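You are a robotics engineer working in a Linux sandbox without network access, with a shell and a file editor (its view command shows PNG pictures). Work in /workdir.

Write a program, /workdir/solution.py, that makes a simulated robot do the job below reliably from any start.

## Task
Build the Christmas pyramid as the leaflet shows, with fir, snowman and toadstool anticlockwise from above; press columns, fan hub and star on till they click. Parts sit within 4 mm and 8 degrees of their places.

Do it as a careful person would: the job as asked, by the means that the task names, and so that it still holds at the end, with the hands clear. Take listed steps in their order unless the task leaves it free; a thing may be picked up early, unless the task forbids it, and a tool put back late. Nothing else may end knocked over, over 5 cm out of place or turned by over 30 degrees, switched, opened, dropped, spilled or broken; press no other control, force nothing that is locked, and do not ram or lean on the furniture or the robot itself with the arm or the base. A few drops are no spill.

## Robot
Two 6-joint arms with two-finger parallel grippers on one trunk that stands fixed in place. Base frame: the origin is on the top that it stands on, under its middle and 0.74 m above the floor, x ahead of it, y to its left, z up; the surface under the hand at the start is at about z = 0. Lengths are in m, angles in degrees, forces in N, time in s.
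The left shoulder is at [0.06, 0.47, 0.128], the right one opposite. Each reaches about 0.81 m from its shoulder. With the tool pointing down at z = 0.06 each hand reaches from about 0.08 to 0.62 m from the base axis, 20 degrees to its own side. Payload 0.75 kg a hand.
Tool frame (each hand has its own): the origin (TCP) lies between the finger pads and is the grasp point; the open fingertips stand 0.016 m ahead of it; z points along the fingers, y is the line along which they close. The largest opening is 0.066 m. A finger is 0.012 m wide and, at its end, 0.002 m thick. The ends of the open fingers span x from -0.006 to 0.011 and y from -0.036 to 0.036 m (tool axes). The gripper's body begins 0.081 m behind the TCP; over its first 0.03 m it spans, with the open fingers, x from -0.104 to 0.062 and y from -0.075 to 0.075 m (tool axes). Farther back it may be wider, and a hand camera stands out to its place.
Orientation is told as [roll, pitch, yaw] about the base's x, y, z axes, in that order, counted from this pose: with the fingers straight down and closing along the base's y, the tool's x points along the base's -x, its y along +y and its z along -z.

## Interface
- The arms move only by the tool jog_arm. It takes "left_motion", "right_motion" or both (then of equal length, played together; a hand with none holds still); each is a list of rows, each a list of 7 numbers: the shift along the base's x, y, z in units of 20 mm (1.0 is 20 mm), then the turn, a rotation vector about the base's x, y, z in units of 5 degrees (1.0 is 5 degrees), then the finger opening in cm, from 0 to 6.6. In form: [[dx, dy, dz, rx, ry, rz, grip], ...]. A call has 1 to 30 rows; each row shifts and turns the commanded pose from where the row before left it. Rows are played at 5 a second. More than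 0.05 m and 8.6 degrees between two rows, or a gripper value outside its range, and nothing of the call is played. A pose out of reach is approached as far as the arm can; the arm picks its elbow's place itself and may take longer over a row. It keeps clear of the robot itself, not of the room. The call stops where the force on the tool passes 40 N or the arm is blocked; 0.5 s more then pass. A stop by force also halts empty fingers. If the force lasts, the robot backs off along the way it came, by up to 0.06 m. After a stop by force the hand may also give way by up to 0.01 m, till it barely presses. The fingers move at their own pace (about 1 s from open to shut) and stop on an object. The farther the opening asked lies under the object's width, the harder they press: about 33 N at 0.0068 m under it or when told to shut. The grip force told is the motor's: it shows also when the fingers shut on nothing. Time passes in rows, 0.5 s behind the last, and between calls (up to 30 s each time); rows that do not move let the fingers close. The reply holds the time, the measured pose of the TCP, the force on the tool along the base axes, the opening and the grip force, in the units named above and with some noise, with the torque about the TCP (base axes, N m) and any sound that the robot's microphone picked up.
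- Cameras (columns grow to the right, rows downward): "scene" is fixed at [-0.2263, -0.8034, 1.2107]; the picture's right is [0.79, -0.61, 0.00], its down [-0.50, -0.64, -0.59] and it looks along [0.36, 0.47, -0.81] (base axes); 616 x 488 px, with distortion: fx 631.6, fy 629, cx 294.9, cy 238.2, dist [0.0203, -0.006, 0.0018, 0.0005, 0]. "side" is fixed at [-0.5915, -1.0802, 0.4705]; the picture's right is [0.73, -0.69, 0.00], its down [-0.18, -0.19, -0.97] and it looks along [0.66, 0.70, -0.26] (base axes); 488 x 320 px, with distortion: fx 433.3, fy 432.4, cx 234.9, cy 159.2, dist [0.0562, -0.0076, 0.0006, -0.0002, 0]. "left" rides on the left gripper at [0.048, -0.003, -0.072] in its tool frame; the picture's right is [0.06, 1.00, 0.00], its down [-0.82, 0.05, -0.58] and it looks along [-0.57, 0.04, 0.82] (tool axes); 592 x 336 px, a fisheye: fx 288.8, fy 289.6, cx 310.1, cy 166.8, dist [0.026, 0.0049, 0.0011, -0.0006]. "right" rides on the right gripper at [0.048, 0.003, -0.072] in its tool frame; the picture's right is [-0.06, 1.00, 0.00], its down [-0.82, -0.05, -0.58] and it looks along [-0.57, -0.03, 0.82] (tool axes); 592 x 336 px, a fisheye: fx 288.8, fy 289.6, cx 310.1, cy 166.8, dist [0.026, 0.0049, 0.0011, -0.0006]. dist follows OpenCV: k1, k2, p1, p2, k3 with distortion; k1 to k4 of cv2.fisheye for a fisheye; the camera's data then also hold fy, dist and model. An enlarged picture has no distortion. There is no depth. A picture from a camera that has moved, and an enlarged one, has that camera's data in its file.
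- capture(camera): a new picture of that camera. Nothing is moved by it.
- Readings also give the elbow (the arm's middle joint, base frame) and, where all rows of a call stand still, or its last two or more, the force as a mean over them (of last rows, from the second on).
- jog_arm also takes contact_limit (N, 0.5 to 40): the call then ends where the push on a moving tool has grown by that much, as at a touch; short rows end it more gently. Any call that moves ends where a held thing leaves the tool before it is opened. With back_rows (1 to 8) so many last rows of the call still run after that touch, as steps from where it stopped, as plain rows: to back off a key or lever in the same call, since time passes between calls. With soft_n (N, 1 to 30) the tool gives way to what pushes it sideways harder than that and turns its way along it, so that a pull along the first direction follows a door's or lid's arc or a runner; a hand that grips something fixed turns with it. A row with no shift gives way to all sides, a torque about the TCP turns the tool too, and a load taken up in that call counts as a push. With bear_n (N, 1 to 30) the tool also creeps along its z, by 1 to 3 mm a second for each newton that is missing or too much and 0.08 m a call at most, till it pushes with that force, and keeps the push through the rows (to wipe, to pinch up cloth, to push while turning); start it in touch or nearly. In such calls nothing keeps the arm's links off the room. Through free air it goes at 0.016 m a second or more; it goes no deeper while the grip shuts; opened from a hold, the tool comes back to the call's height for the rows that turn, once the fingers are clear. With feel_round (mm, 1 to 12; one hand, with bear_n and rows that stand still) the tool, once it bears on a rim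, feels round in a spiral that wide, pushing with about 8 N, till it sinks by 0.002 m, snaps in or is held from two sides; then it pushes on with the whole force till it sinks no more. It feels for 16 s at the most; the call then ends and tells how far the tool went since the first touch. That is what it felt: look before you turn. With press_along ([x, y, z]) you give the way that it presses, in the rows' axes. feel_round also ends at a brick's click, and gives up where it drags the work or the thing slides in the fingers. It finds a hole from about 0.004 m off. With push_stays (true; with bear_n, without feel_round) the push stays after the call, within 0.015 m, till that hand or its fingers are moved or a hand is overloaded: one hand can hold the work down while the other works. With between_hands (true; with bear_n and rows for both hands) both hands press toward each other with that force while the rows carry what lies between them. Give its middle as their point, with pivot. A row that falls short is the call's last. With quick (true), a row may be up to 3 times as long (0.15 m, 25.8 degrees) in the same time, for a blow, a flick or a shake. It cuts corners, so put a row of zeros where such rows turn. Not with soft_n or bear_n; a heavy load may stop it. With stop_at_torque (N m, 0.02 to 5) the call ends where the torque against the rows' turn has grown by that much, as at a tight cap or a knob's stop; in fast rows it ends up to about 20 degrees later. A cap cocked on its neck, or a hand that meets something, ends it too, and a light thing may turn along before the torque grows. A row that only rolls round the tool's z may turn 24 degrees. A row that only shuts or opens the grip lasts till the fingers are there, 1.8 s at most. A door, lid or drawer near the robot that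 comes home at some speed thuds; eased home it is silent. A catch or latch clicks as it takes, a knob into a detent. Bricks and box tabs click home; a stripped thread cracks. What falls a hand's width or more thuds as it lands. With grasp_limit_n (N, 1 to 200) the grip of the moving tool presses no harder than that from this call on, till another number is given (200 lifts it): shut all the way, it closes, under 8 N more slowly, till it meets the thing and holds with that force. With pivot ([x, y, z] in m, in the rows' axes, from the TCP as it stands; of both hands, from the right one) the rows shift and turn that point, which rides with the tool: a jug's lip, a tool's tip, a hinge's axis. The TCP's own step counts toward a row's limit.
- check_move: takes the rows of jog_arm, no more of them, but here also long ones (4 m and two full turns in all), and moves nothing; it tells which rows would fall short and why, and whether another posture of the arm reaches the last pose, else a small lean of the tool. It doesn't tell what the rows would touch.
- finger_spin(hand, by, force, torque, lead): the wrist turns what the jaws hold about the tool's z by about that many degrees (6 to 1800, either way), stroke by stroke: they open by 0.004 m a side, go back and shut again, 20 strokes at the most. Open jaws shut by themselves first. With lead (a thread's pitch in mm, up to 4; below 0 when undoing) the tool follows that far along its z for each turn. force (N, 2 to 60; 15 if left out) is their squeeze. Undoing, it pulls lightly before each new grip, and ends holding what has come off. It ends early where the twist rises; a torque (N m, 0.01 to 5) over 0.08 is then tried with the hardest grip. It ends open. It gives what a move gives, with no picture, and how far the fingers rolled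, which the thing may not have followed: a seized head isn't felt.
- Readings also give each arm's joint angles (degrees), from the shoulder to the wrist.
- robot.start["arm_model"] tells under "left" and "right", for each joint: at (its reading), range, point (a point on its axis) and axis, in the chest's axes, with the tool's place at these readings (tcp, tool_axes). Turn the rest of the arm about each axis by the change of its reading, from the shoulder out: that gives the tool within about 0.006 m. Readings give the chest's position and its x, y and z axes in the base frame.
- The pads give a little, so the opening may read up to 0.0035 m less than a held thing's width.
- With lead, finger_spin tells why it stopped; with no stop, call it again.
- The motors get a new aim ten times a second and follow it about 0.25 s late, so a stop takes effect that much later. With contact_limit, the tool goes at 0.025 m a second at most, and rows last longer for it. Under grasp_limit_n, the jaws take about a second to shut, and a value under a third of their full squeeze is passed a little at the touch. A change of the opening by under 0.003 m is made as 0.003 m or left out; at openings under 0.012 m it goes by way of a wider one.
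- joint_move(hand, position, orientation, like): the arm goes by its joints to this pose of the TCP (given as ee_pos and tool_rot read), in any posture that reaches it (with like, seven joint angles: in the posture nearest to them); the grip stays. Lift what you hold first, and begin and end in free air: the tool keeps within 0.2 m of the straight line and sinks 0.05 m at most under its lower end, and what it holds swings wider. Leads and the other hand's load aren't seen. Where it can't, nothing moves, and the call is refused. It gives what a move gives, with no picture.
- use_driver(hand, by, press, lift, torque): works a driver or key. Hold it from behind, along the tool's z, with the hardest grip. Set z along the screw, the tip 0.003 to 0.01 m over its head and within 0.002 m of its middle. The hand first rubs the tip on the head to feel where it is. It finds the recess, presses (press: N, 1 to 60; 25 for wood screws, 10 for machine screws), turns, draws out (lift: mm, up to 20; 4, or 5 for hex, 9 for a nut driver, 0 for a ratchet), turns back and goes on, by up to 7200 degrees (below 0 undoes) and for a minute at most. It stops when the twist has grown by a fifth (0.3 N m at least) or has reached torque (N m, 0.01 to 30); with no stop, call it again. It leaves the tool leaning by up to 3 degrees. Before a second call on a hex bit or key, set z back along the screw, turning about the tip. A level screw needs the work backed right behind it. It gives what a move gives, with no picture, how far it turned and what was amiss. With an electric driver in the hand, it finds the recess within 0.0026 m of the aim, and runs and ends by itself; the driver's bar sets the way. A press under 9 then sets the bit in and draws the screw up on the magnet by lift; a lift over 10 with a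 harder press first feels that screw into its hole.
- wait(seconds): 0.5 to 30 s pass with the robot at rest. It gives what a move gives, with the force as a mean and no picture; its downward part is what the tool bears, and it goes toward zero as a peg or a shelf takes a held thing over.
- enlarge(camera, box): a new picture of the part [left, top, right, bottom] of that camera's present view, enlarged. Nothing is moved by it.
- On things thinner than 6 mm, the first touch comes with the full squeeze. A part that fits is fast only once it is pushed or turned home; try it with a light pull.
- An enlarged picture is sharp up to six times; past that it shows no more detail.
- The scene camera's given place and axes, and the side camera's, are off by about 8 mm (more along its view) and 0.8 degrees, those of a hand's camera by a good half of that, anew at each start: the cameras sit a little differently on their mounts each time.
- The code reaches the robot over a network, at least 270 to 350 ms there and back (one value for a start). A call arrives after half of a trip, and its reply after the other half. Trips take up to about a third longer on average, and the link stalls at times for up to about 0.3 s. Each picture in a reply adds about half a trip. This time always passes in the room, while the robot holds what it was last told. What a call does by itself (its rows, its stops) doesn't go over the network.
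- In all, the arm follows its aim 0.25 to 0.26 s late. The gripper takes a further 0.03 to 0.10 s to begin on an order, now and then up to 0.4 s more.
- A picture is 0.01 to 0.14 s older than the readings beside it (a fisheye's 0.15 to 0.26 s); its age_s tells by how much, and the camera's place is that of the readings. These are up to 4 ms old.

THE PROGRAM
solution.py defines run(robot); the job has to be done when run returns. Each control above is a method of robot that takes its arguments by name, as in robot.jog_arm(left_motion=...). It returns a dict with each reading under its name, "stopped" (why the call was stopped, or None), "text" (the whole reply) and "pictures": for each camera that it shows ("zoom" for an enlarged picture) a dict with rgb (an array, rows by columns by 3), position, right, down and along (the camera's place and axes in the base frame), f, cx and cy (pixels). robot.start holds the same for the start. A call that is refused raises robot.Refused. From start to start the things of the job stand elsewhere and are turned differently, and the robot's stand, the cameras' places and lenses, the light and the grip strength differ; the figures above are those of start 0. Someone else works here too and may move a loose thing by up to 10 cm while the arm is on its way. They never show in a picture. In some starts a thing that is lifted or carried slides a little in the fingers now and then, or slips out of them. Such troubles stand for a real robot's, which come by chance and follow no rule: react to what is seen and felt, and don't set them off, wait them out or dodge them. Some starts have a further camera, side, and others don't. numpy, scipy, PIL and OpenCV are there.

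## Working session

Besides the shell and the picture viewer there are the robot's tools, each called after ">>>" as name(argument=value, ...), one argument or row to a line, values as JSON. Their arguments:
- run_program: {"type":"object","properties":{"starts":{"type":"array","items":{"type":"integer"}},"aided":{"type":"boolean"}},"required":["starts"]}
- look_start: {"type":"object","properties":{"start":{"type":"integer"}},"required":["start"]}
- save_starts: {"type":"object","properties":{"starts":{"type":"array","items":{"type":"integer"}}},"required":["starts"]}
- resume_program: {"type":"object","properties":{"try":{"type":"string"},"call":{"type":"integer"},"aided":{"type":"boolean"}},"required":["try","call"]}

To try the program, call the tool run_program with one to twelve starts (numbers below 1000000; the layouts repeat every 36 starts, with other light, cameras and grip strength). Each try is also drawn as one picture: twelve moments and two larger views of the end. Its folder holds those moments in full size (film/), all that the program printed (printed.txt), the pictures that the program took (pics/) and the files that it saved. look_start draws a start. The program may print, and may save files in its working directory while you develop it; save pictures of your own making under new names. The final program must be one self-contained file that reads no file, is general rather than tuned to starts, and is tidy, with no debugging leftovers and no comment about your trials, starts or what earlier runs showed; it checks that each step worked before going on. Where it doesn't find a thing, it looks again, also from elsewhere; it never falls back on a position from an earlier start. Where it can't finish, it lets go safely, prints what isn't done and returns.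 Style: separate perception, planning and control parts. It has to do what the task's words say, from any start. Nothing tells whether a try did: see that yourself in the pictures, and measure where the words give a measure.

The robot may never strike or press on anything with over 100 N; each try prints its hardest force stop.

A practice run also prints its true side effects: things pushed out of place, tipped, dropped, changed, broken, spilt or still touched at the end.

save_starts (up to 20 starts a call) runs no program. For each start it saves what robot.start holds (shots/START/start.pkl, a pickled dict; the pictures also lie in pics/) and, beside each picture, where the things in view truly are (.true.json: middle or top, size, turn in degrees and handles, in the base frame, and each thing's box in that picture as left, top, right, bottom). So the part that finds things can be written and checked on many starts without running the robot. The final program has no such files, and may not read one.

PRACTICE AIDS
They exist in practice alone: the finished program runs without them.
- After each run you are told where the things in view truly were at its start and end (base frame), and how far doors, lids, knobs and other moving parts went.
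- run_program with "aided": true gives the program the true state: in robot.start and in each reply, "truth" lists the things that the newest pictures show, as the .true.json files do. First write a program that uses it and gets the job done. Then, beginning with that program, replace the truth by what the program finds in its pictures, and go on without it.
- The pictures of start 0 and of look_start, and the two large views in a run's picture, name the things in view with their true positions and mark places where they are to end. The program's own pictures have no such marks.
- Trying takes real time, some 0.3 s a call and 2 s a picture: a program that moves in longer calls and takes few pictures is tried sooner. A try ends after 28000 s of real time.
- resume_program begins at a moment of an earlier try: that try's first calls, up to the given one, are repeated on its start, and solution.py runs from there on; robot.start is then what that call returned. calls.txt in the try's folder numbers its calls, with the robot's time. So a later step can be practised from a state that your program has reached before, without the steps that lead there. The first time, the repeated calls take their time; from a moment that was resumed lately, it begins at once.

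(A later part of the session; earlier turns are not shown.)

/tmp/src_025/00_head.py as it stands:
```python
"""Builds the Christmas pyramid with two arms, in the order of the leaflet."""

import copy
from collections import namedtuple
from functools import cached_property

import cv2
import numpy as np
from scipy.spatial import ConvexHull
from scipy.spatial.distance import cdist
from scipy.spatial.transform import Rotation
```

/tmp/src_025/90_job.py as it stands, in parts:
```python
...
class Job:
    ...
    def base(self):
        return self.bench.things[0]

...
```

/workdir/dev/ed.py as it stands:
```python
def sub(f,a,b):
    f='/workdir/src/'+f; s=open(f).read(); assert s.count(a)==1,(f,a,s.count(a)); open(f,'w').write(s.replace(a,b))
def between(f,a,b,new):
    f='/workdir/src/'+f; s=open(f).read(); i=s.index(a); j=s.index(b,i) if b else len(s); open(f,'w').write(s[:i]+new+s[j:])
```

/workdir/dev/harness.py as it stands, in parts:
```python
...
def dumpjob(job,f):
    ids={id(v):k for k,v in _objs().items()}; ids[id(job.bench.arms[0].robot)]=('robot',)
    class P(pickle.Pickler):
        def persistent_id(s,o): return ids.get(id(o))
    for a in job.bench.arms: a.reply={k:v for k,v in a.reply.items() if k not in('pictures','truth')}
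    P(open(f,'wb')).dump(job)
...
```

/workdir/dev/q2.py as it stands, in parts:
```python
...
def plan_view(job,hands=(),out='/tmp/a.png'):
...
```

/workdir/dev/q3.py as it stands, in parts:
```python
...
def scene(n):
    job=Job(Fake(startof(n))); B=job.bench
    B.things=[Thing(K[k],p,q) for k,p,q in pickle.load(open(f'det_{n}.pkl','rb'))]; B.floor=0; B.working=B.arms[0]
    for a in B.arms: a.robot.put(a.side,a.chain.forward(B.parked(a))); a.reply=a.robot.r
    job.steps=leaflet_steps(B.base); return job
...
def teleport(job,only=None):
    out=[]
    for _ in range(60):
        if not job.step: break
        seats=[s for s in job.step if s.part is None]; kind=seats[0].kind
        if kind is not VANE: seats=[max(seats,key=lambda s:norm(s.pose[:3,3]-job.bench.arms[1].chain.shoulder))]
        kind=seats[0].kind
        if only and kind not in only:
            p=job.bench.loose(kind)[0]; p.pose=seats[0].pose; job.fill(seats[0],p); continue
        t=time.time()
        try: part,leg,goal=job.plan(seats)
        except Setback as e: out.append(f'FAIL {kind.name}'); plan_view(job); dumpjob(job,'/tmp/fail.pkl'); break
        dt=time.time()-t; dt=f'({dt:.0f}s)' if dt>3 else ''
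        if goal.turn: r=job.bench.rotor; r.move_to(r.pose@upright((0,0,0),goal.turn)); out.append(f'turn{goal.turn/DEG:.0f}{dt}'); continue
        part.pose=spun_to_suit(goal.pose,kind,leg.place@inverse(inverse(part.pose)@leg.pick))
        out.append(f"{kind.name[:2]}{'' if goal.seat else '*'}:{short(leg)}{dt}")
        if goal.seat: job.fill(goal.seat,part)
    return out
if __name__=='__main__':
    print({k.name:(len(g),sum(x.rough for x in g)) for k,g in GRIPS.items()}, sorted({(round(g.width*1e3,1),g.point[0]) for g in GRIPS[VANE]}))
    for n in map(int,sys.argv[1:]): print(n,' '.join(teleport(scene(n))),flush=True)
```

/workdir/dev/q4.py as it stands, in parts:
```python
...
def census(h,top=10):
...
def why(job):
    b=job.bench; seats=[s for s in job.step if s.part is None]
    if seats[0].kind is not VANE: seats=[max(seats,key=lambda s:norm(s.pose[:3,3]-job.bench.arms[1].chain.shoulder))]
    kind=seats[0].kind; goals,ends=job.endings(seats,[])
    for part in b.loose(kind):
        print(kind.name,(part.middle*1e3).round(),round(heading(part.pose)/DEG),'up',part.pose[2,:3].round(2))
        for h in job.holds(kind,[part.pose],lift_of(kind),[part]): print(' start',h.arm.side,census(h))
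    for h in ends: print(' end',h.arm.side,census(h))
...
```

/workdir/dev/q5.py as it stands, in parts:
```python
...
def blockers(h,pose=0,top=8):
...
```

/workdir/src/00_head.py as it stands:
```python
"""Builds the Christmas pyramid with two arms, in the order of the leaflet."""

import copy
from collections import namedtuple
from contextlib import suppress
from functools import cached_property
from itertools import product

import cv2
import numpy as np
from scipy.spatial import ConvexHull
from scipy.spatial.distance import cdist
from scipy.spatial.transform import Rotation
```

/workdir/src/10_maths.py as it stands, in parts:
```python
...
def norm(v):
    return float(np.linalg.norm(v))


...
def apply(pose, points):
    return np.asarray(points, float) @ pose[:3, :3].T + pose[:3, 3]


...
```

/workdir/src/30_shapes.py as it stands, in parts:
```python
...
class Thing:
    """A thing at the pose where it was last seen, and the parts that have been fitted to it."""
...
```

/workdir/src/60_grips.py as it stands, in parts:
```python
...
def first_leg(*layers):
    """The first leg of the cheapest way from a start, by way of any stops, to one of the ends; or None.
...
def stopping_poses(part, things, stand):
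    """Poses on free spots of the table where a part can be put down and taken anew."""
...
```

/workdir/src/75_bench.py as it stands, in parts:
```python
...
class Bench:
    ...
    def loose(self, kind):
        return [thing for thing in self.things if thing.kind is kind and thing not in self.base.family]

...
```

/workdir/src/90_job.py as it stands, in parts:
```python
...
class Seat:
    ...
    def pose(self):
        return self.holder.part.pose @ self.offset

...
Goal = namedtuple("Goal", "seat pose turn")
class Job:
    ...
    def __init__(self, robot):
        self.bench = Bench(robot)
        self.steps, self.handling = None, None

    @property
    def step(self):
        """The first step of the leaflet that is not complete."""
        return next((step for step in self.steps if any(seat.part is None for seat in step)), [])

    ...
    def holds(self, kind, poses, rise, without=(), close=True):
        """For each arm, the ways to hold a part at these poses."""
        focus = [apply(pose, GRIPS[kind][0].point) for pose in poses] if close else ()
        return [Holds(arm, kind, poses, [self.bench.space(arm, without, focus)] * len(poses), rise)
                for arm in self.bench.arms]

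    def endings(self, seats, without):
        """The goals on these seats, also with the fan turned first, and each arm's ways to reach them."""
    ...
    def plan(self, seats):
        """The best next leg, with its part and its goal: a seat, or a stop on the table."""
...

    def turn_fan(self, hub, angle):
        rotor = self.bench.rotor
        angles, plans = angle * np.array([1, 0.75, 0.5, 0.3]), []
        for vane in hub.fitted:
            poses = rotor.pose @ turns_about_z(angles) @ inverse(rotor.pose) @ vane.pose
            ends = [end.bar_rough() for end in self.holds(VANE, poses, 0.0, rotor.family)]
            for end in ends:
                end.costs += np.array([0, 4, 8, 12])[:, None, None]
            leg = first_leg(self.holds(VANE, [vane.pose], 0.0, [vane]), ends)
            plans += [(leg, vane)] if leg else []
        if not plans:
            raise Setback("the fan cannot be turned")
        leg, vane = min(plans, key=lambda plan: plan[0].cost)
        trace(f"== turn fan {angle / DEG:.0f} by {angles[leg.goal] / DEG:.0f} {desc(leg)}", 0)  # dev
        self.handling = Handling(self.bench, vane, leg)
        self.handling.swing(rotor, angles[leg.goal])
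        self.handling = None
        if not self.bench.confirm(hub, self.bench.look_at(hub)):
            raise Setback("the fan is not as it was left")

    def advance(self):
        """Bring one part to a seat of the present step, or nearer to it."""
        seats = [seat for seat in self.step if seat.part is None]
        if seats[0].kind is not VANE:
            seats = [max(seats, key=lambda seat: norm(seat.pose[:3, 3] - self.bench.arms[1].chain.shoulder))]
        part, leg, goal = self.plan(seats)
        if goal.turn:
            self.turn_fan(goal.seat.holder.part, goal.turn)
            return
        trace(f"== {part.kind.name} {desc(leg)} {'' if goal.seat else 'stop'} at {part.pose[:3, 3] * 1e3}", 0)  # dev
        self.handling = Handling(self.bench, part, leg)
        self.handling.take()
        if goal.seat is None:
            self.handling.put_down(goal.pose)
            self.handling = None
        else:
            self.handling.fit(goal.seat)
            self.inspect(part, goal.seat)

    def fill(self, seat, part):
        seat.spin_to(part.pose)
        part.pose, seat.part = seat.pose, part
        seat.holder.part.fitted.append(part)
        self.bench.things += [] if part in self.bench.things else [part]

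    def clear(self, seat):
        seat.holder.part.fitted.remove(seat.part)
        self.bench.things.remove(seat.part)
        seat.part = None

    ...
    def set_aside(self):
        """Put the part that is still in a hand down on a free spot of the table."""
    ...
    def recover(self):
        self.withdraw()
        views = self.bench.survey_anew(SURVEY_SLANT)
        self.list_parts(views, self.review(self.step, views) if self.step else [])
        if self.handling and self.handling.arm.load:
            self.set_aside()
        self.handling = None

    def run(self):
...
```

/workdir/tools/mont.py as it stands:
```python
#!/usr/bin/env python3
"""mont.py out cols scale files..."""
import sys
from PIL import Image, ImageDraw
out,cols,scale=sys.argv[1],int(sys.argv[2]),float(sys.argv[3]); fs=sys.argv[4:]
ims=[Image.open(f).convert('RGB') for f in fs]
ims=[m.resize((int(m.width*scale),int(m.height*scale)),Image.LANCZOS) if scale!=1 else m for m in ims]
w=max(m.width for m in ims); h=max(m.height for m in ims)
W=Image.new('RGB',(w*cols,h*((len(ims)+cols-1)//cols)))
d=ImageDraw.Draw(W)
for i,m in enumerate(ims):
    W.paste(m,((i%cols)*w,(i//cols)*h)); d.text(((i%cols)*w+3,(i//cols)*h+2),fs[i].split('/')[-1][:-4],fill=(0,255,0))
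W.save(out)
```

```bash
cd /workdir/dev && cat > q11.py <<'E'
from q5 import *
np.set_printoptions(precision=2,suppress=True,linewidth=200)
for a in sys.argv[1:]:
    n,only=a.split(':'); job=scene(int(n)); print(a,teleport(job,[K[k] for k in only.split(',')])[-3:])
    if job.step:
        why(job); plan_view(job,out=f'/tmp/p{n}.png'); kind=job.step[0].kind
        for p in job.bench.loose(kind):
            for h in job.holds(kind,[p.pose],.03,[p]): blockers(h,top=4)
E
timeout 500 python3 q11.py 1:star 10:vane; python3 ../tools/mont.py /tmp/a.png 2 0.8 /tmp/p1.png /tmp/p10.png
```

```text
1:star ['st*:l100^Rc11', 'st:l50^c4']
10:vane ['va*:l40vc2', 'va:l30vc2', 'FAIL vane']
vane [151.  83.   8.] 178 up [-0.21 -0.6   0.77]
 start left (24, 0, [])
 start right (31, 0, [])
 end left (156, 60, [(1.6, 0, 'w10t-30'), (2.3, 0, 'w10t-20'), (2.6, 0, 'w10t20'), (3.3, 0, 'w10t30'), (4.9, 6, 'w10t-10'), (5.0, 6, 'w10t10'), (7.3, 6, 'w10t0')])
 end right (49, 49, [(0.4, 0, 'w10t-20'), (0.5, 0, 'w10t-30'), (0.7, 0, 'w10t-40'), (2.4, 0, 'w10t-10'), (3.9, 1, 'w10t20'), (4.2, 1, 'w10t30'), (5.3, 1, 'w10t10')])
   c0.9 w32 t-45 z[-0.34  0.08 -0.94] x[ 0.9  0.  -0.3] q[-69.  26.  97. -18.  70. 119.] -16@[232, 38, 169, 2] -14@[232, 38, 169, 2] -7@[228, 32, 172, 2]
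   c0.9 w32 t39 z[-0.17  0.08 -0.98] x[-1.  -0.   0.2] q[-72.  24.  99.  -9.  65. -68.] -4@[288, 85, 140, 2] -16@[284, 83, 185, 2] -9@[241, 44, 165, 2]
   c1.0 w32 t45 z[-0.34  0.08 -0.94] x[-0.9 -0.   0.3] q[-68.  27.  96. -18.  70. -60.] -18@[291, 88, 107, 2] -19@[305, 67, 169, 2] -20@[288, 85, 140, 2]
   c1.0 w13 t-29 z[-0.19  0.32 -0.93] x[ 1.   0.1 -0.2] q[-72.  33.  83.  -4.  85. 105.] -23@[227, 25, 176, 2] -23@[231, 15, 182, 2] -18@[227, 25, 176, 2]
   c0.6 w10 t-20 z[-0.16  0.58 -0.8 ] x[ 1.   0.2 -0.1] q[  70.   30.   94.   42.   31. -151.] -14@[250, 25, 92, 2] -6@[241, 7, 187, 2] -14@[227, 25, 176, 2]
   c0.7 w10 t-20 z[-0.16  0.58 -0.8 ] x[ 1.   0.2 -0.1] q[  71.   30.   94.   43.   31. -151.] -12@[250, 25, 92, 2] -3@[233, 12, 184, 2] -10@[227, 25, 176, 2]
   c0.8 w10 t-30 z[-0.33  0.54 -0.77] x[ 0.9  0.3 -0.2] q[  66.   34.   88.   48.   44. -158.] -14@[254, 31, 84, 2] -22@[228, 30, 174, 2] -25@[241, 7, 187, 2]
   c0.9 w10 t-30 z[-0.33  0.54 -0.77] x[ 0.9  0.3 -0.2] q[  67.   34.   88.   49.   43. -158.] -12@[254, 31, 84, 2] -19@[228, 32, 172, 2] -25@[241, 7, 187, 2]
```

View /tmp/a.png

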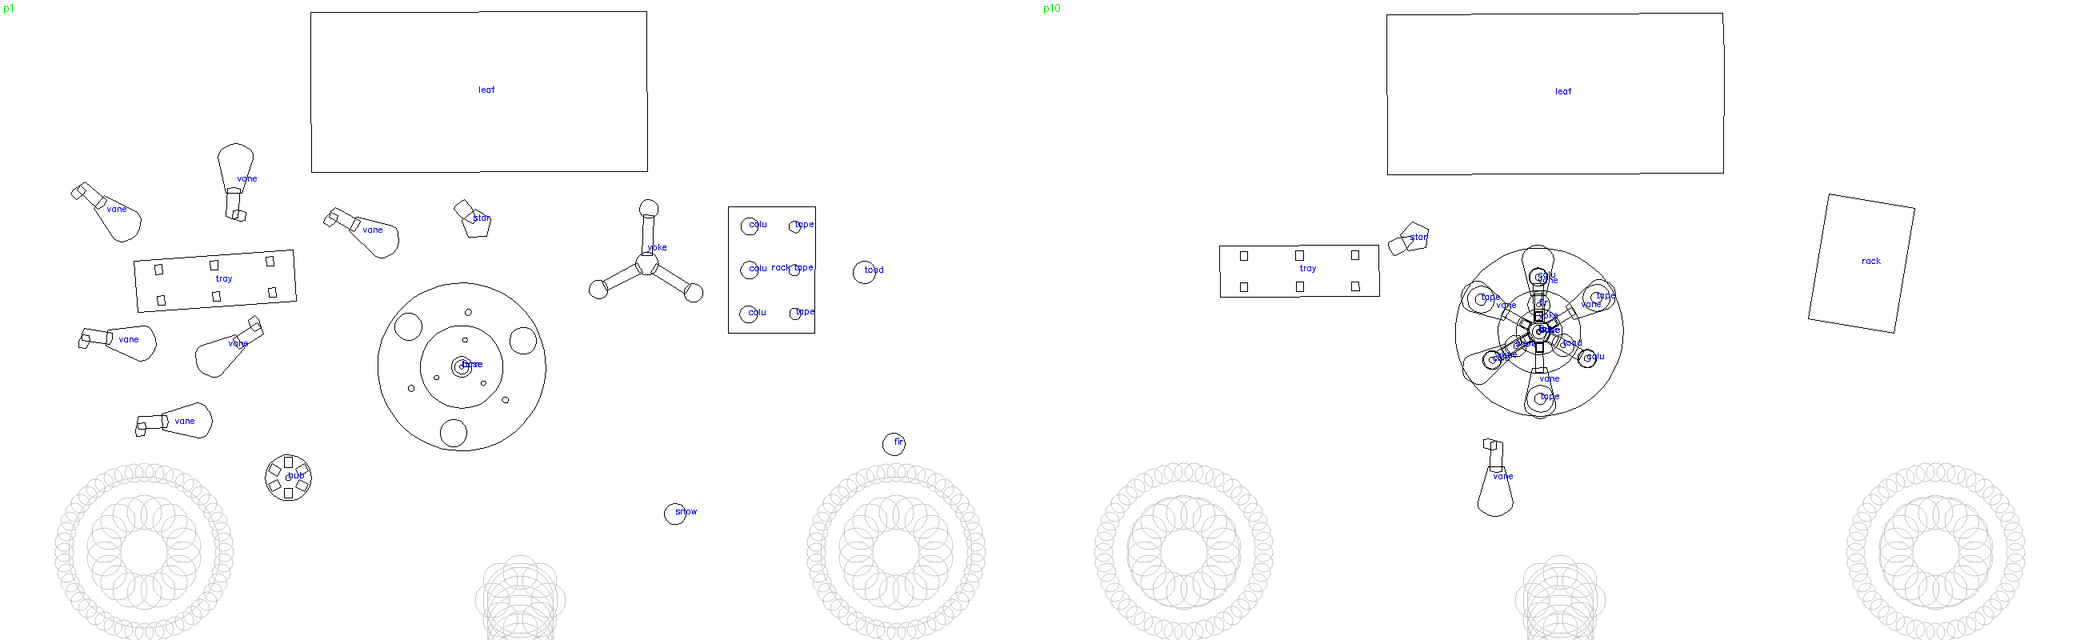

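```bash
cd /workdir/dev && cat > e2.py <<'E'
from ed import *
sub('00_head.py','from contextlib import suppress','from contextlib import contextmanager, suppress')
sub('90_job.py','''        self.steps, self.handling = None, None
''','''        self.steps, self.handling = None, None
        self.early_moves, self.way_is_clear = 6, False
''')
sub('90_job.py','''    def turn_fan(self, hub, angle):''','''    @contextmanager
    def rehearsal(self, step):
        """Pretend for a while that all steps before this one are done."""
        empty = [seat for earlier in self.steps[:self.steps.index(step)] for seat in earlier if seat.part is None]
        for seat in empty:
            self.fill(seat, Thing(seat.kind, seat.pose))
        yield
        for seat in empty[::-1]:
            self.clear(seat)

    def plan_ahead(self):
        """A leg to a better spot for a vane or star that could not be taken from beside the pyramid, or None."""
        bench = self.bench
        for step in self.steps[max(len(self.steps) - 2, self.steps.index(self.step) + 1):]:
            kind, gone = step[0].kind, [thing for thing in bench.things[2:] if thing.kind in GRIPS]
            gone = [thing for thing in gone if thing not in bench.base.family]
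            with self.rehearsal(step):
                _, ends = self.endings(step, gone)
            for part in bench.loose(kind):
                with self.rehearsal(self.steps[-1]):
                    direct = first_leg(self.holds(kind, [part.pose], LIFT, gone), ends)
                    if direct and direct.cost < 9:
                        continue
                    poses = stopping_poses(part, bench.things, bench.stand)
                    stops = self.holds(kind, poses, LIFT, [part], close=False)
                leg = first_leg(self.holds(kind, [part.pose], LIFT, [part]), stops, ends)
                if leg and not (direct and direct.cost < leg.cost + 2):
                    return part, leg, Goal(None, poses[leg.goal], 0)
        return None

    def next_move(self):
        """The part to take next, with its leg and its goal."""
        seats = [seat for seat in self.step if seat.part is None]
        if self.steps.index(self.step) >= 2 and self.early_moves and not self.way_is_clear:
            move = self.plan_ahead()
            if move:
                self.early_moves -= 1
                return move
            self.way_is_clear = True
        if seats[0].kind is not VANE:
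            seats = [max(seats, key=lambda seat: norm(seat.pose[:3, 3] - self.bench.arms[1].chain.shoulder))]
        return self.plan(seats)

    def turn_fan(self, hub, angle):''')
sub('90_job.py','''        seats = [seat for seat in self.step if seat.part is None]
        if seats[0].kind is not VANE:
            seats = [max(seats, key=lambda seat: norm(seat.pose[:3, 3] - self.bench.arms[1].chain.shoulder))]
        part, leg, goal = self.plan(seats)
''','''        part, leg, goal = self.next_move()
''')
sub('90_job.py','''            self.set_aside()
        self.handling = None
''','''            self.set_aside()
        self.handling, self.way_is_clear = None, False
''')
s=open('q3.py').read()
i=s.index("        seats=[s for s in job.step"); j=s.index("        dt=time.time()-t")
s=s[:i]+'''        seats=[s for s in job.step if s.part is None]; kind=seats[0].kind
        if only and kind not in only:
            p=job.bench.loose(kind)[0]; p.pose=seats[0].pose; job.fill(seats[0],p); continue
        t=time.time()
        try: part,leg,goal=job.next_move(); kind=part.kind
        except Setback as e: out.append(f'FAIL {kind.name}'); plan_view(job); dumpjob(job,'/tmp/fail.pkl'); break
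'''+s[j:]
s=s.replace("    print({k.name:(len(g)","    0 and print({k.name:(len(g)")
open('q3.py','w').write(s)
E
python3 e2.py; (timeout 560 python3 q3.py 4 5 7 10 > /tmp/o1.txt 2>&1 &) ; timeout 560 python3 q3.py 0 1 2 3; sleep 15; cat /tmp/o1.txt
```

```text
0 tu:r20vc0 sn:r20vc0 to:r20^c3 fi:r30vc1 va*:l20vRc12 co:r20vc0 co:r20vc0 co:r20vc0 ta:r10^c4 ta:r10vc0 ta:r10vc0 yo:r0vc1 hu:l30vc1 va:l20vc0 va:l40vc1 va:l40vc4 turn-40 va:l20vc1 va:l30vc5 va*:l10^c5 turn-60 va:l20vc1 st:l60^c5
1 tu:r20vc0 sn:r40vc1 to*:r10vc0 to:l20vc0 fi:r30^c2 va*:l35vRc4(3s) st*:l80^c9(7s) co:r30vc2 co:r30vc0 co:r20vc0 ta*:r20vc0 ta:l20vc0 ta:r10^c3 ta:r10vc0 yo:r20vc1 hu:l0vc1 va:l10vc0 va:l10vc1 va:l0vc1 va:l0vc1 va:l0^c1 va:l10vc2 st:l60vc5
2 tu:l20vc0 to:r50vc3 fi:r30^c5 sn:r20vc0 va*:l19vRc4 va*:l35vRc3 va*:l40vRc7 st*:l90vc8 co:r50vc2 co:r30vc0 co:r20vc0 ta*:r10vc0 ta:l10vc0 ta:r40vc1 ta:r20vc0 yo:r20vc2 hu:l30vc1 va:l20vc0 va:l30vc1 va:l30vc1 va:l20vc3 turn60 va:l20^c4 va*:l10vc3 va:l30vc2 st*:l90^c8(3s) st:l50^c4
3 tu:r20vc0 sn:l30vc1 to:r20^c5 fi:r20vc0 va*:l35vRc3 st*:l70^c8(5s) co:r30vc0 co:r30vc0 co:r20vc0 ta*:r20vc0 ta:l10vc0 ta:r10vc0 ta:r10vc0 yo:r10vc2 hu:l20vc1 va:l20vc1 va:l30vc1 va:l30vc1 va:l20vc2 va:l30^c6 turn60 va:l20^c3 st:l50^c4
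4 tu:r20vc0 fi:r40vc2 sn:r30vc2 to:r20vc0 st*:l90vc8(4s) co:r30vc0 co:r30vc0 co:r20vc0 ta*:r10vc0 ta:l20vc0 ta:r20vc0 ta:r10vc0 yo:r20vc2 hu:l20vc1 va:l10vc2 va:l30vc2 va:l30vc3 va:l30^c4 va:l30vc5 va*:l37vRc5 va:r30vc3 st:l50^c5
5 tu:r30vc0 sn:r40vc1 to:r30vc9 fi:r20vc0 va*:l41^Rc4 va*:l29vRc3 va*:l0^c3 st*:r80^c7(5s) co:r50vc2 co:r30vc0 co:r20vc0 ta*:r20vc0 ta:l10vc0 ta:r40vc1 ta:r20vc0 yo:r20vc3 hu:l20vc1 va:l20vc1 va:l20vc1 va:l30vc1 va:l30vc2 va:l30vc3 va:l30vc4 st:r50^c4
7 tu:r20vc0 sn:r30vc1 to:r20vc3 fi:r20vc0 va*:l35^Rc4 st*:l100^Rc13(4s) co:r30vc0 co:r30vc0 co:r20vc0 ta*:r20vc1 ta:l10vc0 ta:r10vc0 ta:r10vc0 yo:r10vc1 hu:l20vc1 va:l10vc1 va:l30vc1 va:l30vc3 va:l20vc3 va:l30vc4 va:l20^c4 st:l60^c5
10 tu:r20vc0 to:l40vc1 fi:l50vc3 sn:r20vc0 va*:r20vc1 va*:l35vRc4 co:r30vc0 co:r30vc0 co:r20vc0 ta*:r20vc0 ta:l20vc0 ta:r10vc0 ta:r10vc0 yo:r20vc2 hu:l10vc1 va:r20vc1 va:l20vc1 va:l20vc1 va:l10vc2 va:l10vc2 va*:l40vc2 va:l30vc2 FAIL star
```

```bash
cd /workdir/dev && cat > q12.py <<'E'
from q5 import *
np.set_printoptions(precision=2,suppress=True,linewidth=200)
job=scene(10); p=job.bench.loose(STAR)[0]; print(p.pose)
for h in job.holds(STAR,[p.pose],.03,[p]): print(census(h))
for h in job.holds(STAR,[p.pose],.03,[p])[:1]: blockers(h,top=14)
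E
timeout 500 python3 q12.py; python3 - <<'E'
import cv2
im=cv2.imread('/workdir/shots/10/pics/000_scene.png'); print(im.shape); cv2.imwrite('/tmp/a.png',cv2.resize(im[60:300,120:400],None,fx=3,fy=3,interpolation=cv2.INTER_CUBIC))
E
```

```text
[[ 0.87  0.14  0.47  0.44]
 [ 0.49 -0.08 -0.87  0.21]
 [-0.09  0.99 -0.14  0.  ]
 [ 0.    0.    0.    1.  ]]
(0, 0, [])
(0, 0, [])
(488, 616, 3)
```

View /tmp/a.png

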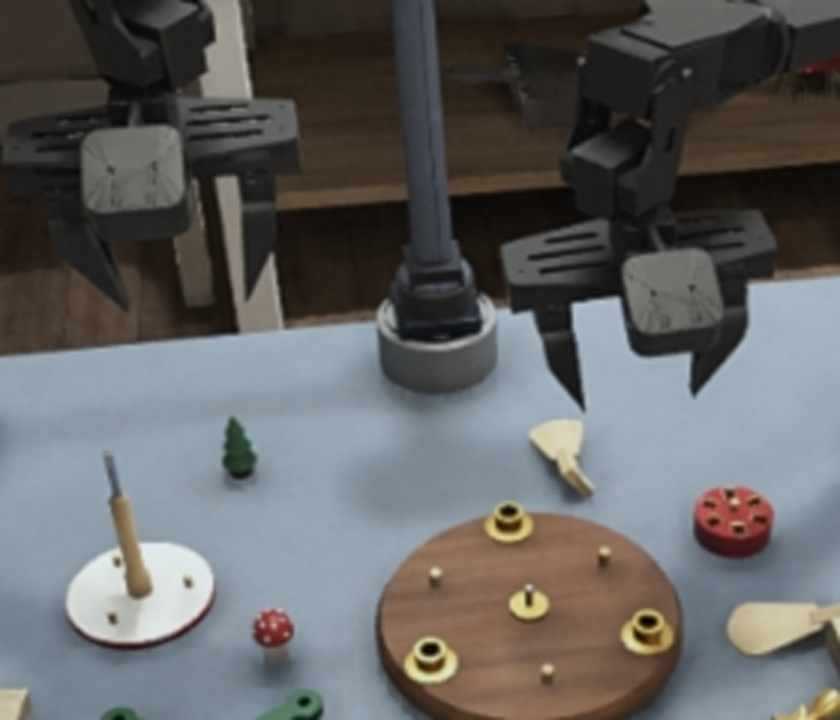

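```bash
cd /workdir && cat src/45_detect.py; cd dev; python3 - <<'E'
from q3 import *
for n in (0,1,2,3,4,5,7,10):
    print(n,[f"{t.kind.name[:2]}{apply(t.pose,t.kind.verts)[:,2].min()*1e3:.0f}" for t in scene(n).bench.things])
E
```

```text
# ----------------------------------------------------------------------------
# Perception: finding things
# ----------------------------------------------------------------------------

GOOD_FIT = 0.5


def bodies_near(things, kind, pose):
    """The bodies that could hide a thing at this pose, or be seen behind it."""
    middle = apply(pose, kind.middle)
    return [thing.body for thing in things if norm(thing.middle - middle) < thing.kind.radius + kind.radius + 0.12]


def best_views(views, kind, pose, count):
    """The views that show most of a thing at this pose."""
    points = apply(pose, kind.coarse[::max(1, len(kind.coarse) // 30)])
    worth = []
    for view in views:
        pixels = view.project(points)
        shown = view.lens.shows(pixels) & (view.cast(pixels, view.riders)[3] < 0)
        worth.append(shown.mean() ** 2 * view.scale(points.mean(0)))
    return [views[i] for i in np.argsort(worth)[::-1][:count] if worth[i] > 0.1 * max(worth)]


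def resting(kind):
    """What is known beforehand of a thing that lies level."""
    return spread(0.02, 0.3, 20, rise=0.15 * MM)


def settle(views, kind, guess, things, prior=None, reach=None):
    """Fit a thing to the views that show it best."""
    prior = resting(kind) if prior is None else prior
    return fit_body(best_views(views, kind, guess, 3), kind.meshes, guess, prior, bodies_near(things, kind, guess),
                    reach or max(6 * MM, 0.1 * kind.radius), most=260)


def patches(view, kind, things, most=8):
    """Pixels in the middle of patches of a kind's paint that no known thing accounts for."""
    size = kind.radius * view.scale(view.on_level(view.lens.size / 2, 0)[0]) / 2
    open_ = 1 - cv2.dilate(view.covered(thing.body for thing in things), np.ones((9, 9), np.uint8))
    table = view.likeness(TABLE)
    paint = (np.maximum(view.likeness(kind.paint) - 0.6 * table - 0.3, 0) * open_)[::2, ::2]
    weight = cv2.GaussianBlur(paint, (0, 0), max(1.0, 0.45 * size)) * cv2.blur(table[::2, ::2], (int(4 * size) + 3,) * 2)
    peaks = np.argwhere((weight == cv2.dilate(weight, np.ones((int(size) | 1,) * 2, np.uint8))) & (weight > 0.006))
    return sorted(((weight[y, x], (2.0 * x, 2.0 * y)) for y, x in peaks), reverse=True)[:most]


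def poses_at(view, pixel, kind, rests, things):
    """The poses, out of these rests at all turns, that suit a patch best."""
    matches = []
    for rest in rests:
        middle = apply(rest, kind.middle)
        place = view.on_level(pixel, middle[2])[0] * [1, 1, 0]
        folds = kind.folds if abs(rest[2, 2]) > 0.99 else 1
        for yaw in np.arange(0, 360 / folds, 15) * DEG if folds else [0.0]:
            pose = upright(place, yaw) @ shifted(rest, -middle * [1, 1, 0])
            matches.append(slide_to_match(view, kind.meshes, pose, 0.7 * kind.radius,
                                          bodies_near(things, kind, pose), level=True))
    return [pose for pose, score in sorted(matches, key=lambda match: -match[1])[:2] if score > 0.2]


def find(views, kind, things, count=1, rests=None, within=None, prior=None):
    """Up to so many more things of a kind in these views, the best fit first."""
    rests = kind.rests[:1] if rests is None else rests
    seeds = [(weight, view, pixel) for view in views for weight, pixel in patches(view, kind, things)]
    found, tried = [], []
    for _, view, pixel in sorted(seeds, key=lambda seed: -seed[0]):
        place = view.on_level(pixel, apply(rests[0], kind.middle)[2])[0]
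        sure = [thing for thing in found if thing.quality > 0.72]
        if len(sure) >= count or len(tried) >= 6 + 3 * count:
            break
        if (within and not within(place) or sum(norm(place - other) < kind.radius for other in tried) >= 2
                or any(norm(place - thing.middle) < 0.7 * kind.radius for thing in sure)):
            continue
        tried.append(place)
        for guess in poses_at(view, pixel, kind, rests, things + sure):
            fit = settle(views, kind, guess, things + sure, prior)
            if fit.quality > GOOD_FIT:
                found = distinct(found + [Thing(kind, fit.pose, fit.quality)])
            if fit.quality > 0.72:
                break
    return found[:count]


def overlap(thing, other):
    apart = cdist(apply(thing.pose, thing.kind.coarse), apply(other.pose, other.kind.coarse))
    return np.mean(apart.min(1) < 7 * MM) > 0.3


def distinct(things):
    """Of things that take up the same room, the one that fits best."""
    kept = []
    for thing in sorted(things, key=lambda thing: -thing.quality):
        if not any(overlap(thing, other) for other in kept):
            kept.append(thing)
    return kept


def find_in_holder(views, kind, holder, things):
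    """The things of a kind that stand in their places on a rack or tray."""
    found = []
    for slot in SLOTS[kind]:
        guess = holder.pose @ slot
        fit = settle(views, kind, guess, things, spread(2 * MM, 1.5, 5, 0.3 * MM), 3 * MM)
        if fit.quality > GOOD_FIT:
            found.append(Thing(kind, fit.pose, fit.quality))
    return distinct(found)


def spin_to_match(view, thing, scenery):
    """The pose of a thing that turns freely, by the marks off its axis and the parts fitted to it."""
    meshes = thing.assembly
    marks = [mesh for mesh in meshes if norm(mesh.centre[:2]) > 8 * MM]
    scenery = scenery + [([mesh for mesh in meshes if mesh not in marks], thing.pose)]

    def score(pose):
        outline = Outline(view, marks, pose, scenery, most=100)
        count = outline.plain.sum()
        return outline.best_shift(max(3.0, 2 * MM * view.scale(thing.middle)))[1] * count / (count + 8) if count else 0.0

    def refine(pose):
        return fit_body([view], marks, pose, spread(1.5 * MM, 0.05, 4, 0.7 * MM), scenery, 4 * MM, most=200)

    best = refine(thing.pose)
    if best.quality < 0.65:
        half = 180 / thing.kind.folds
        poses = sorted(thing.pose @ turns_about_z(np.arange(-half, half, 6) * DEG), key=score)[-2:]
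        trace(f"spin {thing.kind.name} q{best.quality:.2f} n{best.count} -> {[(round(heading(inverse(thing.pose) @ p) / DEG), round(refine(p).quality, 2)) for p in poses]}", 1)  # dev
        rival = max((refine(pose) for pose in poses), key=lambda fit: fit.quality * (fit.count > 30))
        best = rival if rival.quality * (rival.count > 30) > max(best.quality + 0.12, 0.45) else best
    return best.pose if best.quality > 0.4 else thing.pose


def on_bench(point):
    return 0.02 < point[0] < 0.7 and abs(point[1]) < 0.6


def find_loose(views, wanted, things, former=()):
    """The holders and as many loose parts as wanted: where they were, in usual poses, or else in any."""
    found = []

    def add(kind, more):
        new = [thing for thing in more if not any(overlap(thing, other) for other in things + found if other.kind is kind)]
        found.extend(new[:max(0, wanted[kind] - sum(thing.kind is kind for thing in found))])

    def lacking():
        counts = ((kind, count - sum(thing.kind is kind for thing in found)) for kind, count in wanted.items())
        return ((kind, count) for kind, count in counts if count > 0)

    for thing in former:
        prior = spread(3 * MM, 0.3 if thing.pose[2, 2] > 0.999 else 3, 3, 0.5 * MM)
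        fit = settle(views, thing.kind, thing.pose, things + [other for other in former if other is not thing], prior)
        if fit.quality > max(GOOD_FIT, 0.75 * thing.quality):
            add(thing.kind, [Thing(thing.kind, fit.pose, fit.quality)])
    for kind, count in lacking():
        for holder in [thing for thing in found if thing.kind is HOLDERS.get(kind)]:
            add(kind, find_in_holder(views, kind, holder, things + found))
        count -= sum(thing.kind is kind for thing in found)
        add(kind, find(views, kind, things + found, count, within=on_bench) if count else [])
    for kind, count in lacking():
        add(kind, find(views, kind, things + found, count, kind.rests[:5], on_bench, spread(0.02, 15, 20, 8 * MM)))
    return found


def find_leaflet(views):
    """The leaflet, by the long straight front that it makes on the table."""
    cell = 5 * MM
    grid = np.mgrid[0.2:0.8:cell, -0.6:0.6:cell, 0:1].reshape(3, -1).T
    votes, looks = np.zeros(len(grid)), np.zeros(len(grid))
    for view in views:
        pixels = view.project(grid)
        shown = np.flatnonzero(view.lens.shows(pixels))
        x, y = pixels[shown].astype(int).T
        free = 1 - view.covered([])[y, x]
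        votes[shown] += free * (2 * view.likeness(TABLE)[y, x] - 1)
        looks[shown] += free
    plan = (votes / np.maximum(looks, 1)).reshape(120, -1)

    def mean_of(x0, x1, y0, y1):
        means = cv2.blur(plan, (y1 - y0, x1 - x0), borderType=cv2.BORDER_CONSTANT)
        return np.roll(means, (-(x0 + x1) // 2, -(y0 + y1) // 2), (0, 1))

    parts = np.array([mean_of(-4, 0, -42, 42), -mean_of(0, 14, -42, 42), mean_of(-1, 5, 43, 49), mean_of(-1, 5, -49, -43),
                      -mean_of(0, 6, 36, 42), -mean_of(0, 6, -42, -36)])
    score = parts.sum(0) + 2 * parts.min(0)
    guess = upright(grid[score.argmax()])
    fit = fit_body(best_views(views, LEAFLET, guess, 4), LEAFLET.meshes, guess, spread(0.01, 0.1, 2, 0.2 * MM), reach=0.01)
    return Thing(LEAFLET, fit.pose if fit.count else guess, fit.quality)


0 ['ba0', 'le-1', 'ra-1', 'tr-1', 'tu-0', 'yo-0', 'hu-0', 'co19', 'co18', 'co18', 'ta5', 'ta6', 'ta6', 'va14', 'va-0', 'va-0', 'va0', 'va-0', 'va-0', 'st-0', 'to-0', 'fi-0', 'sn-0']
1 ['ba-0', 'le-0', 'ra-1', 'tr-1', 'tu-1', 'yo-0', 'hu-0', 'co19', 'co19', 'co19', 'ta6', 'ta5', 'ta6', 'va-0', 'va-1', 'va-1', 'va-1', 'va-1', 'va-1', 'st-0', 'to0', 'fi-0', 'sn-0']
2 ['ba0', 'le0', 'ra-1', 'tr-1', 'tu-0', 'yo-1', 'hu-0', 'co17', 'co17', 'co17', 'ta6', 'ta6', 'ta6', 'va14', 'va-1', 'va-0', 'va-0', 'va-0', 'va-1', 'st-0', 'to-0', 'fi-0', 'sn-0']
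3 ['ba0', 'le-0', 'ra-1', 'tr-1', 'tu-0', 'yo-1', 'hu-0', 'co19', 'co19', 'co18', 'ta5', 'ta6', 'ta6', 'va14', 'va-0', 'va0', 'va-0', 'va0', 'st-0', 'to-0', 'fi-0', 'sn-0', 'va3']
4 ['ba-0', 'le-0', 'ra-1', 'tr-1', 'tu-1', 'yo-1', 'hu-0', 'co17', 'co17', 'co17', 'ta6', 'ta6', 'ta6', 'va13', 'va-1', 'va-1', 'va-2', 'va-1', 'va-1', 'st-0', 'to-0', 'fi-0', 'sn-0']
5 ['ba0', 'le-1', 'ra-1', 'tr-0', 'tu-1', 'yo-1', 'hu-0', 'co19', 'co19', 'co18', 'ta6', 'ta7', 'ta5', 'va0', 'va-0', 'va-0', 'va0', 'va-0', 'va-0', 'st-0', 'to0', 'fi-0', 'sn-0']
7 ['ba-0', 'le-0', 'ra-1', 'tr-1', 'tu-0', 'yo-0', 'hu-0', 'co19', 'co19', 'co19', 'ta6', 'ta6', 'ta5', 'va13', 'va-0', 'va0', 'va-0', 'va-0', 'va-1', 'st-0', 'to-0', 'fi-0', 'sn-0']
10 ['ba-1', 'le-2', 'ra-1', 'tr-1', 'tu-1', 'yo-1', 'hu-0', 'co19', 'co18', 'co19', 'ta5', 'ta5', 'ta6', 'va-0', 'va-0', 'va-0', 'va-0', 'va-0', 'va-0', 'to-0', 'fi-0', 'sn-0', 'st-9']
```

```bash
cd /workdir && cat src/40_vision.py
```

```text
# ----------------------------------------------------------------------------
# Perception: pictures, and the fit of a model's edges to them
# ----------------------------------------------------------------------------

class Lens:
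    """Projection of a pinhole, a radially distorted or a fisheye camera."""

    def __init__(self, picture):
        self.focal = np.array([picture["f"], picture.get("fy", picture["f"])], float)
        self.centre = np.array([picture["cx"], picture["cy"]], float)
        self.model = picture.get("model")
        self.dist = picture.get("dist")
        self.size = np.array(picture["rgb"].shape[1::-1])

    def _stretch(self, radius):
        k, square = self.dist, radius * radius
        if self.model == "fisheye":
            return 1 + square * (k[0] + square * (k[1] + square * (k[2] + square * k[3])))
        return 1 + square * (k[0] + square * k[1]) if self.model else np.ones_like(radius)

    def project(self, points):
        points = np.atleast_2d(points)
        aside = np.hypot(points[:, 0], points[:, 1]) + 1e-12
        if self.model == "fisheye":
            radius = np.minimum(np.arctan2(aside, points[:, 2]), 1.8)
        else:
            radius = np.minimum(aside / np.maximum(points[:, 2], 1e-6), 2.5)
        return points[:, :2] * (radius * self._stretch(radius) / aside)[:, None] * self.focal + self.centre

    def rays(self, pixels):
        flat = (np.atleast_2d(pixels) - self.centre) / self.focal
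        seen = np.hypot(flat[:, 0], flat[:, 1]) + 1e-12
        radius = seen
        for _ in range(6 if self.model else 0):
            radius = seen / self._stretch(radius)
        angle = radius if self.model == "fisheye" else np.arctan(radius)
        return np.c_[flat * (np.sin(angle) / seen)[:, None], np.cos(angle)]

    def shows(self, pixels, margin=0):
        return np.all((pixels >= margin) & (pixels <= self.size - 1 - margin), axis=-1)


def told_pose(picture):
    """The camera pose that comes with a picture."""
    u, _, v = np.linalg.svd(np.c_[picture["right"], picture["down"], picture["along"]])
    return frame(u @ v, picture["position"])


def sample(image, pixels):
    pixels = pixels.astype(np.float32)
    return cv2.remap(image, pixels[..., 0], pixels[..., 1], cv2.INTER_LINEAR, borderMode=cv2.BORDER_REPLICATE)


class View:
    """A picture with the pose of its camera and the bodies that ride with that camera."""

    def __init__(self, picture, pose, tint=(0, 0, 0)):
        self.rgb, self.lens, self.pose, self.riders = picture["rgb"], Lens(picture), pose, []
        self.set_tint(tint)

    def set_tint(self, tint):
        tone = tones(self.rgb) - np.asarray(tint, np.float32)
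        self.tone = (tone * 1000).astype(np.int16)
        self.shade = shade_numbers(tone)

    def likeness(self, paint):
        return LIKENESS[paint][self.shade]

    @property
    def eye(self):
        return self.pose[:3, 3]

    def project(self, points):
        return self.lens.project(apply(inverse(self.pose), np.atleast_2d(points)))

    def rays(self, pixels):
        return self.lens.rays(pixels) @ self.pose[:3, :3].T

    def on_level(self, pixels, height):
        rays = self.rays(pixels)
        return self.eye + rays * ((height - self.eye[2]) / np.minimum(rays[:, 2:], -0.02))

    def scale(self, point):
        """Pixels per metre at a point."""
        return self.lens.focal[0] / norm(point - self.eye)

    def covered(self, bodies):
        """A mask of where these bodies, and those that ride with the camera, lie in the picture."""
        mask = np.zeros(self.shade.shape, np.uint8)
        for meshes, pose in list(bodies) + self.riders:
            for mesh in meshes:
                pixels = np.clip(self.project(apply(pose, mesh.verts)), -3000, 3000)
                cv2.fillConvexPoly(mask, cv2.convexHull(pixels.astype(np.int32)), 1)
        return mask

    def cast(self, pixels, bodies):
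        """Distance, paint, normal and body number of what each pixel would show."""
        rays = self.rays(pixels)
        depth = np.full(len(rays), 9.0)
        paint = np.full(len(rays), TABLE)
        normal = np.zeros((len(rays), 3))
        owner = np.full(len(rays), -1)
        for number, (meshes, pose) in enumerate(bodies):
            eye, beams = apply(inverse(pose), self.eye), rays @ pose[:3, :3]
            for mesh in meshes:
                hit, distance, face = mesh.cast(eye, beams)
                nearer = distance < depth[hit]
                hit, face = hit[nearer], face[nearer]
                depth[hit], paint[hit], owner[hit] = distance[nearer], mesh.paint[face], number
                normal[hit] = mesh.normals[face] @ pose[:3, :3].T
        return depth, paint, normal, owner


class Outline:
    """Points along the edges that a body would show in a view, with the paints on both sides."""

    def __init__(self, view, meshes, pose, scenery=(), most=450):
        eye = apply(inverse(pose), view.eye)
        ends = np.vstack([mesh.verts[mesh.visible_edges(eye)] for mesh in meshes])
        tips = view.project(apply(pose, ends.reshape(-1, 3))).reshape(-1, 2, 2)
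        span = np.clip(tips, -30, view.lens.size + 30)
        length = np.linalg.norm(tips[:, 1] - tips[:, 0], axis=1)
        length *= np.all(np.abs(span[:, 1] - span[:, 0]) + (span[:, 0] == tips[:, 0]) > 0, 1)
        total = np.cumsum(np.minimum(length, 900))
        spacing = max(2.5, total[-1] / most / 1.5)
        marks = np.arange(spacing / 2, total[-1], spacing)
        edge = np.searchsorted(total, marks)
        share = ((total[edge] - marks) / np.minimum(length[edge], 900))[:, None]
        points = ends[edge, 0] * share + ends[edge, 1] * (1 - share)
        world = apply(pose, points)
        pixels = view.project(world)
        along = unit(view.project(apply(pose, points + 1e-4 * unit(ends[edge, 1] - ends[edge, 0]))) - pixels)
        across = np.c_[-along[:, 1], along[:, 0]]
        bodies = [(meshes, pose)] + list(scenery) + view.riders
        probes = np.vstack([pixels, pixels - 1.6 * across, pixels + 1.6 * across])
        depth, paint, normal, owner = (np.stack(np.split(x, 3)) for x in view.cast(probes, bodies))
        keep = view.lens.shows(pixels, 3) & (depth[0] > np.linalg.norm(world - view.eye, axis=1) - 0.6 * MM)
        keep &= (owner[1] == 0) | (owner[2] == 0)
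        self.step = np.abs(depth[1] - depth[2]) > 3 * MM + 8 / view.scale(pose[:3, 3])
        keep &= (paint[1] != paint[2]) | self.step | (np.sum(normal[1] * normal[2], 1) < 0.8)
        self.view, self.step, self.source = view, self.step[keep], (edge[keep], share[keep])
        self.points, self.pixels, self.across = points[keep], pixels[keep], across[keep]
        self.paint, self.own = paint[1:, keep], owner[1:, keep] == 0
        self.plain = self.paint[0] != self.paint[1]

    def __len__(self):
        return len(self.points)

    def _suits(self, pixels, side):
        """Likeness of the pixels (one row a point) to the paint expected on that side."""
        x, y = np.moveaxis(np.clip(np.rint(pixels), 0, self.view.lens.size - 1).astype(int), -1, 0)
        value = LIKENESS[self.paint[side][:, None], self.view.shade[y, x]]
        floor = np.where(self.own[side], 0.04, 0.2)[:, None]
        return floor + (1 - floor) * value

    def find_edges(self, reach):
        """Offsets and merits of the likeliest picture edges on the normal of each point."""
        offsets = np.arange(-reach - 2, reach + 3.0)
        line = self.pixels[:, None] + self.across[:, None] * offsets[:, None]
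        along = np.c_[self.across[:, 1], -self.across[:, 0]][:, None]
        tone = sum(sample(self.view.tone, line + k * along) for k in (-1.3, 0, 1.3)) / 3000
        weights = np.where(self.plain[:, None], [1.0, 1.0, 0.6], [0.3, 0.3, 1.0])[:, None]
        slope = np.linalg.norm((tone[:, 2:] - tone[:, :-2]) * weights, axis=2)
        before, here, after = slope[:, :-2], slope[:, 1:-1], slope[:, 2:]
        peak = (here >= before) & (here > after)
        place = offsets[2:-2] + 0.5 * (after - before) / np.maximum(2 * here - before - after, 1e-6) * peak
        spots = self.pixels[:, None] + self.across[:, None] * place[..., None]
        merit = peak * here ** 2 / (here ** 2 + 0.07 ** 2) * self.view.lens.shows(spots, 2)
        merit *= self._suits(spots - 2.5 * self.across[:, None], 0) * self._suits(spots + 2.5 * self.across[:, None], 1)
        best = np.argsort(-merit, 1)[:, :8]
        return np.take_along_axis(place, best, 1), np.take_along_axis(merit, best, 1)

    def best_shift(self, reach):
        """The shift in the picture that suits the paints best, and its score."""
        step = max(1.0, reach / 16)
        grid = np.arange(-reach, reach + 0.1, step)
        shifts = np.stack(np.meshgrid(grid, grid), -1).reshape(-1, 2)
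        score = np.zeros(len(shifts))
        spots = self.pixels[:, None] + shifts
        for depth in (0.8 * step + 1, 2 * step + 2):
            offset = depth * self.across[:, None]
            score += (self._suits(spots - offset, 0) * self._suits(spots + offset, 1))[self.plain].sum(0)
        score *= (1 - 0.1 * np.sum(shifts ** 2, 1) / reach ** 2) / (2 * max(self.plain.sum(), 1))
        return shifts[score.argmax()], score.max()

    def misfit(self, pose):
        """Offset of each point along its normal at another pose, and its rate with a twist."""
        world = apply(pose, self.points)
        pixels = self.view.project(world)
        rate = np.stack([np.sum((self.view.project(world + 1e-5 * axis) - pixels) * self.across, 1)
                         for axis in np.eye(3)], 1) / 1e-5
        return np.sum((pixels - self.pixels) * self.across, 1), np.c_[rate, np.cross(world - pose[:3, 3], rate)]


def spread(shift, tilt, spin=None, rise=None):
    """Information matrix of a pose that is known within these limits (m, degrees)."""
    sigma = [shift, shift, shift if rise is None else rise, tilt * DEG, tilt * DEG,
             (tilt if spin is None else spin) * DEG]
    return np.diag(1 / np.square(sigma))


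def spread_about(pose, pivot, shifts, turns):
    """The same for limits that hold along and about the axes of another frame."""
    axes = pivot[:3, :3].T
    rates = np.block([[axes, -axes @ skew(pivot[:3, 3] - pose[:3, 3])], [np.zeros((3, 3)), axes]])
    return rates.T @ np.diag(np.r_[shifts, np.multiply(turns, DEG)] ** -2.0) @ rates


Fit = namedtuple("Fit", "pose information quality count")
NO_FIT = Fit(None, np.zeros((6, 6)), 0.0, 0)


def fit_body(views, meshes, guess, prior, scenery=(), reach=3 * MM, start=None, most=450):
    """Refine the pose of a body till its edges lie on those of the pictures."""
    pose = guess if start is None else start
    for sharpen in (1, 0.35, 0):
        tracks = []
        for view in views:
            outline = Outline(view, meshes, pose, scenery, most)
            if len(outline) >= 8:
                scale = view.scale(apply(pose, outline.points.mean(0)))
                width = float(np.clip(sharpen * reach * scale, 3, 60))
                tracks.append((outline, width, 0.7 + 0.07 * MM * scale, *outline.find_edges(int(width) + 2)))
        if not tracks:
            return NO_FIT
        for narrow in (0.6, 0.5, 0.4, 0.3, 0.25, 0.2, 0.2):
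            information, pull, hits = np.zeros((6, 6)), np.zeros(6), []
            for outline, width, blur, places, merits in tracks:
                offset, rate = outline.misfit(pose)
                sigma = max(narrow * width, blur)
                errors = places - offset[:, None]
                votes = merits * np.exp(-0.5 * (errors / sigma) ** 2)
                weight = 1 / (votes.sum(1) + 0.12) / (4 * sigma ** 2)
                information += rate.T @ (rate * (weight * votes.sum(1))[:, None])
                pull += rate.T @ (weight * (votes * errors).sum(1))
                hit = (merits * np.exp(-0.5 * (errors / (1.5 * blur)) ** 2)).max(1)
                hits.append(np.c_[np.minimum(hit / 0.4, 1), np.where(outline.plain, 1, 0.25)])
            pose = nudged(pose, np.linalg.solve(information + prior, pull - prior @ twist_between(guess, pose)))
    hits = np.vstack(hits)
    return Fit(pose, information, float(np.average(hits[:, 0], weights=hits[:, 1])), len(hits))


def slide_to_match(view, meshes, pose, reach, scenery=(), level=False):
    """Shift a pose across the line of sight (or on its level) to where the paints suit best."""
    outline = Outline(view, meshes, pose, scenery, most=160)
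    if outline.plain.sum() < 8:
        return pose, 0.0
    middle = apply(pose, outline.points.mean(0))
    shift, score = outline.best_shift(max(3.0, reach * view.scale(middle)))
    pixel = view.project(middle) + shift
    moved = view.on_level(pixel, middle[2]) if level else view.eye + view.rays(pixel) * norm(middle - view.eye)
    return shifted(pose, moved[0] - middle), score
```

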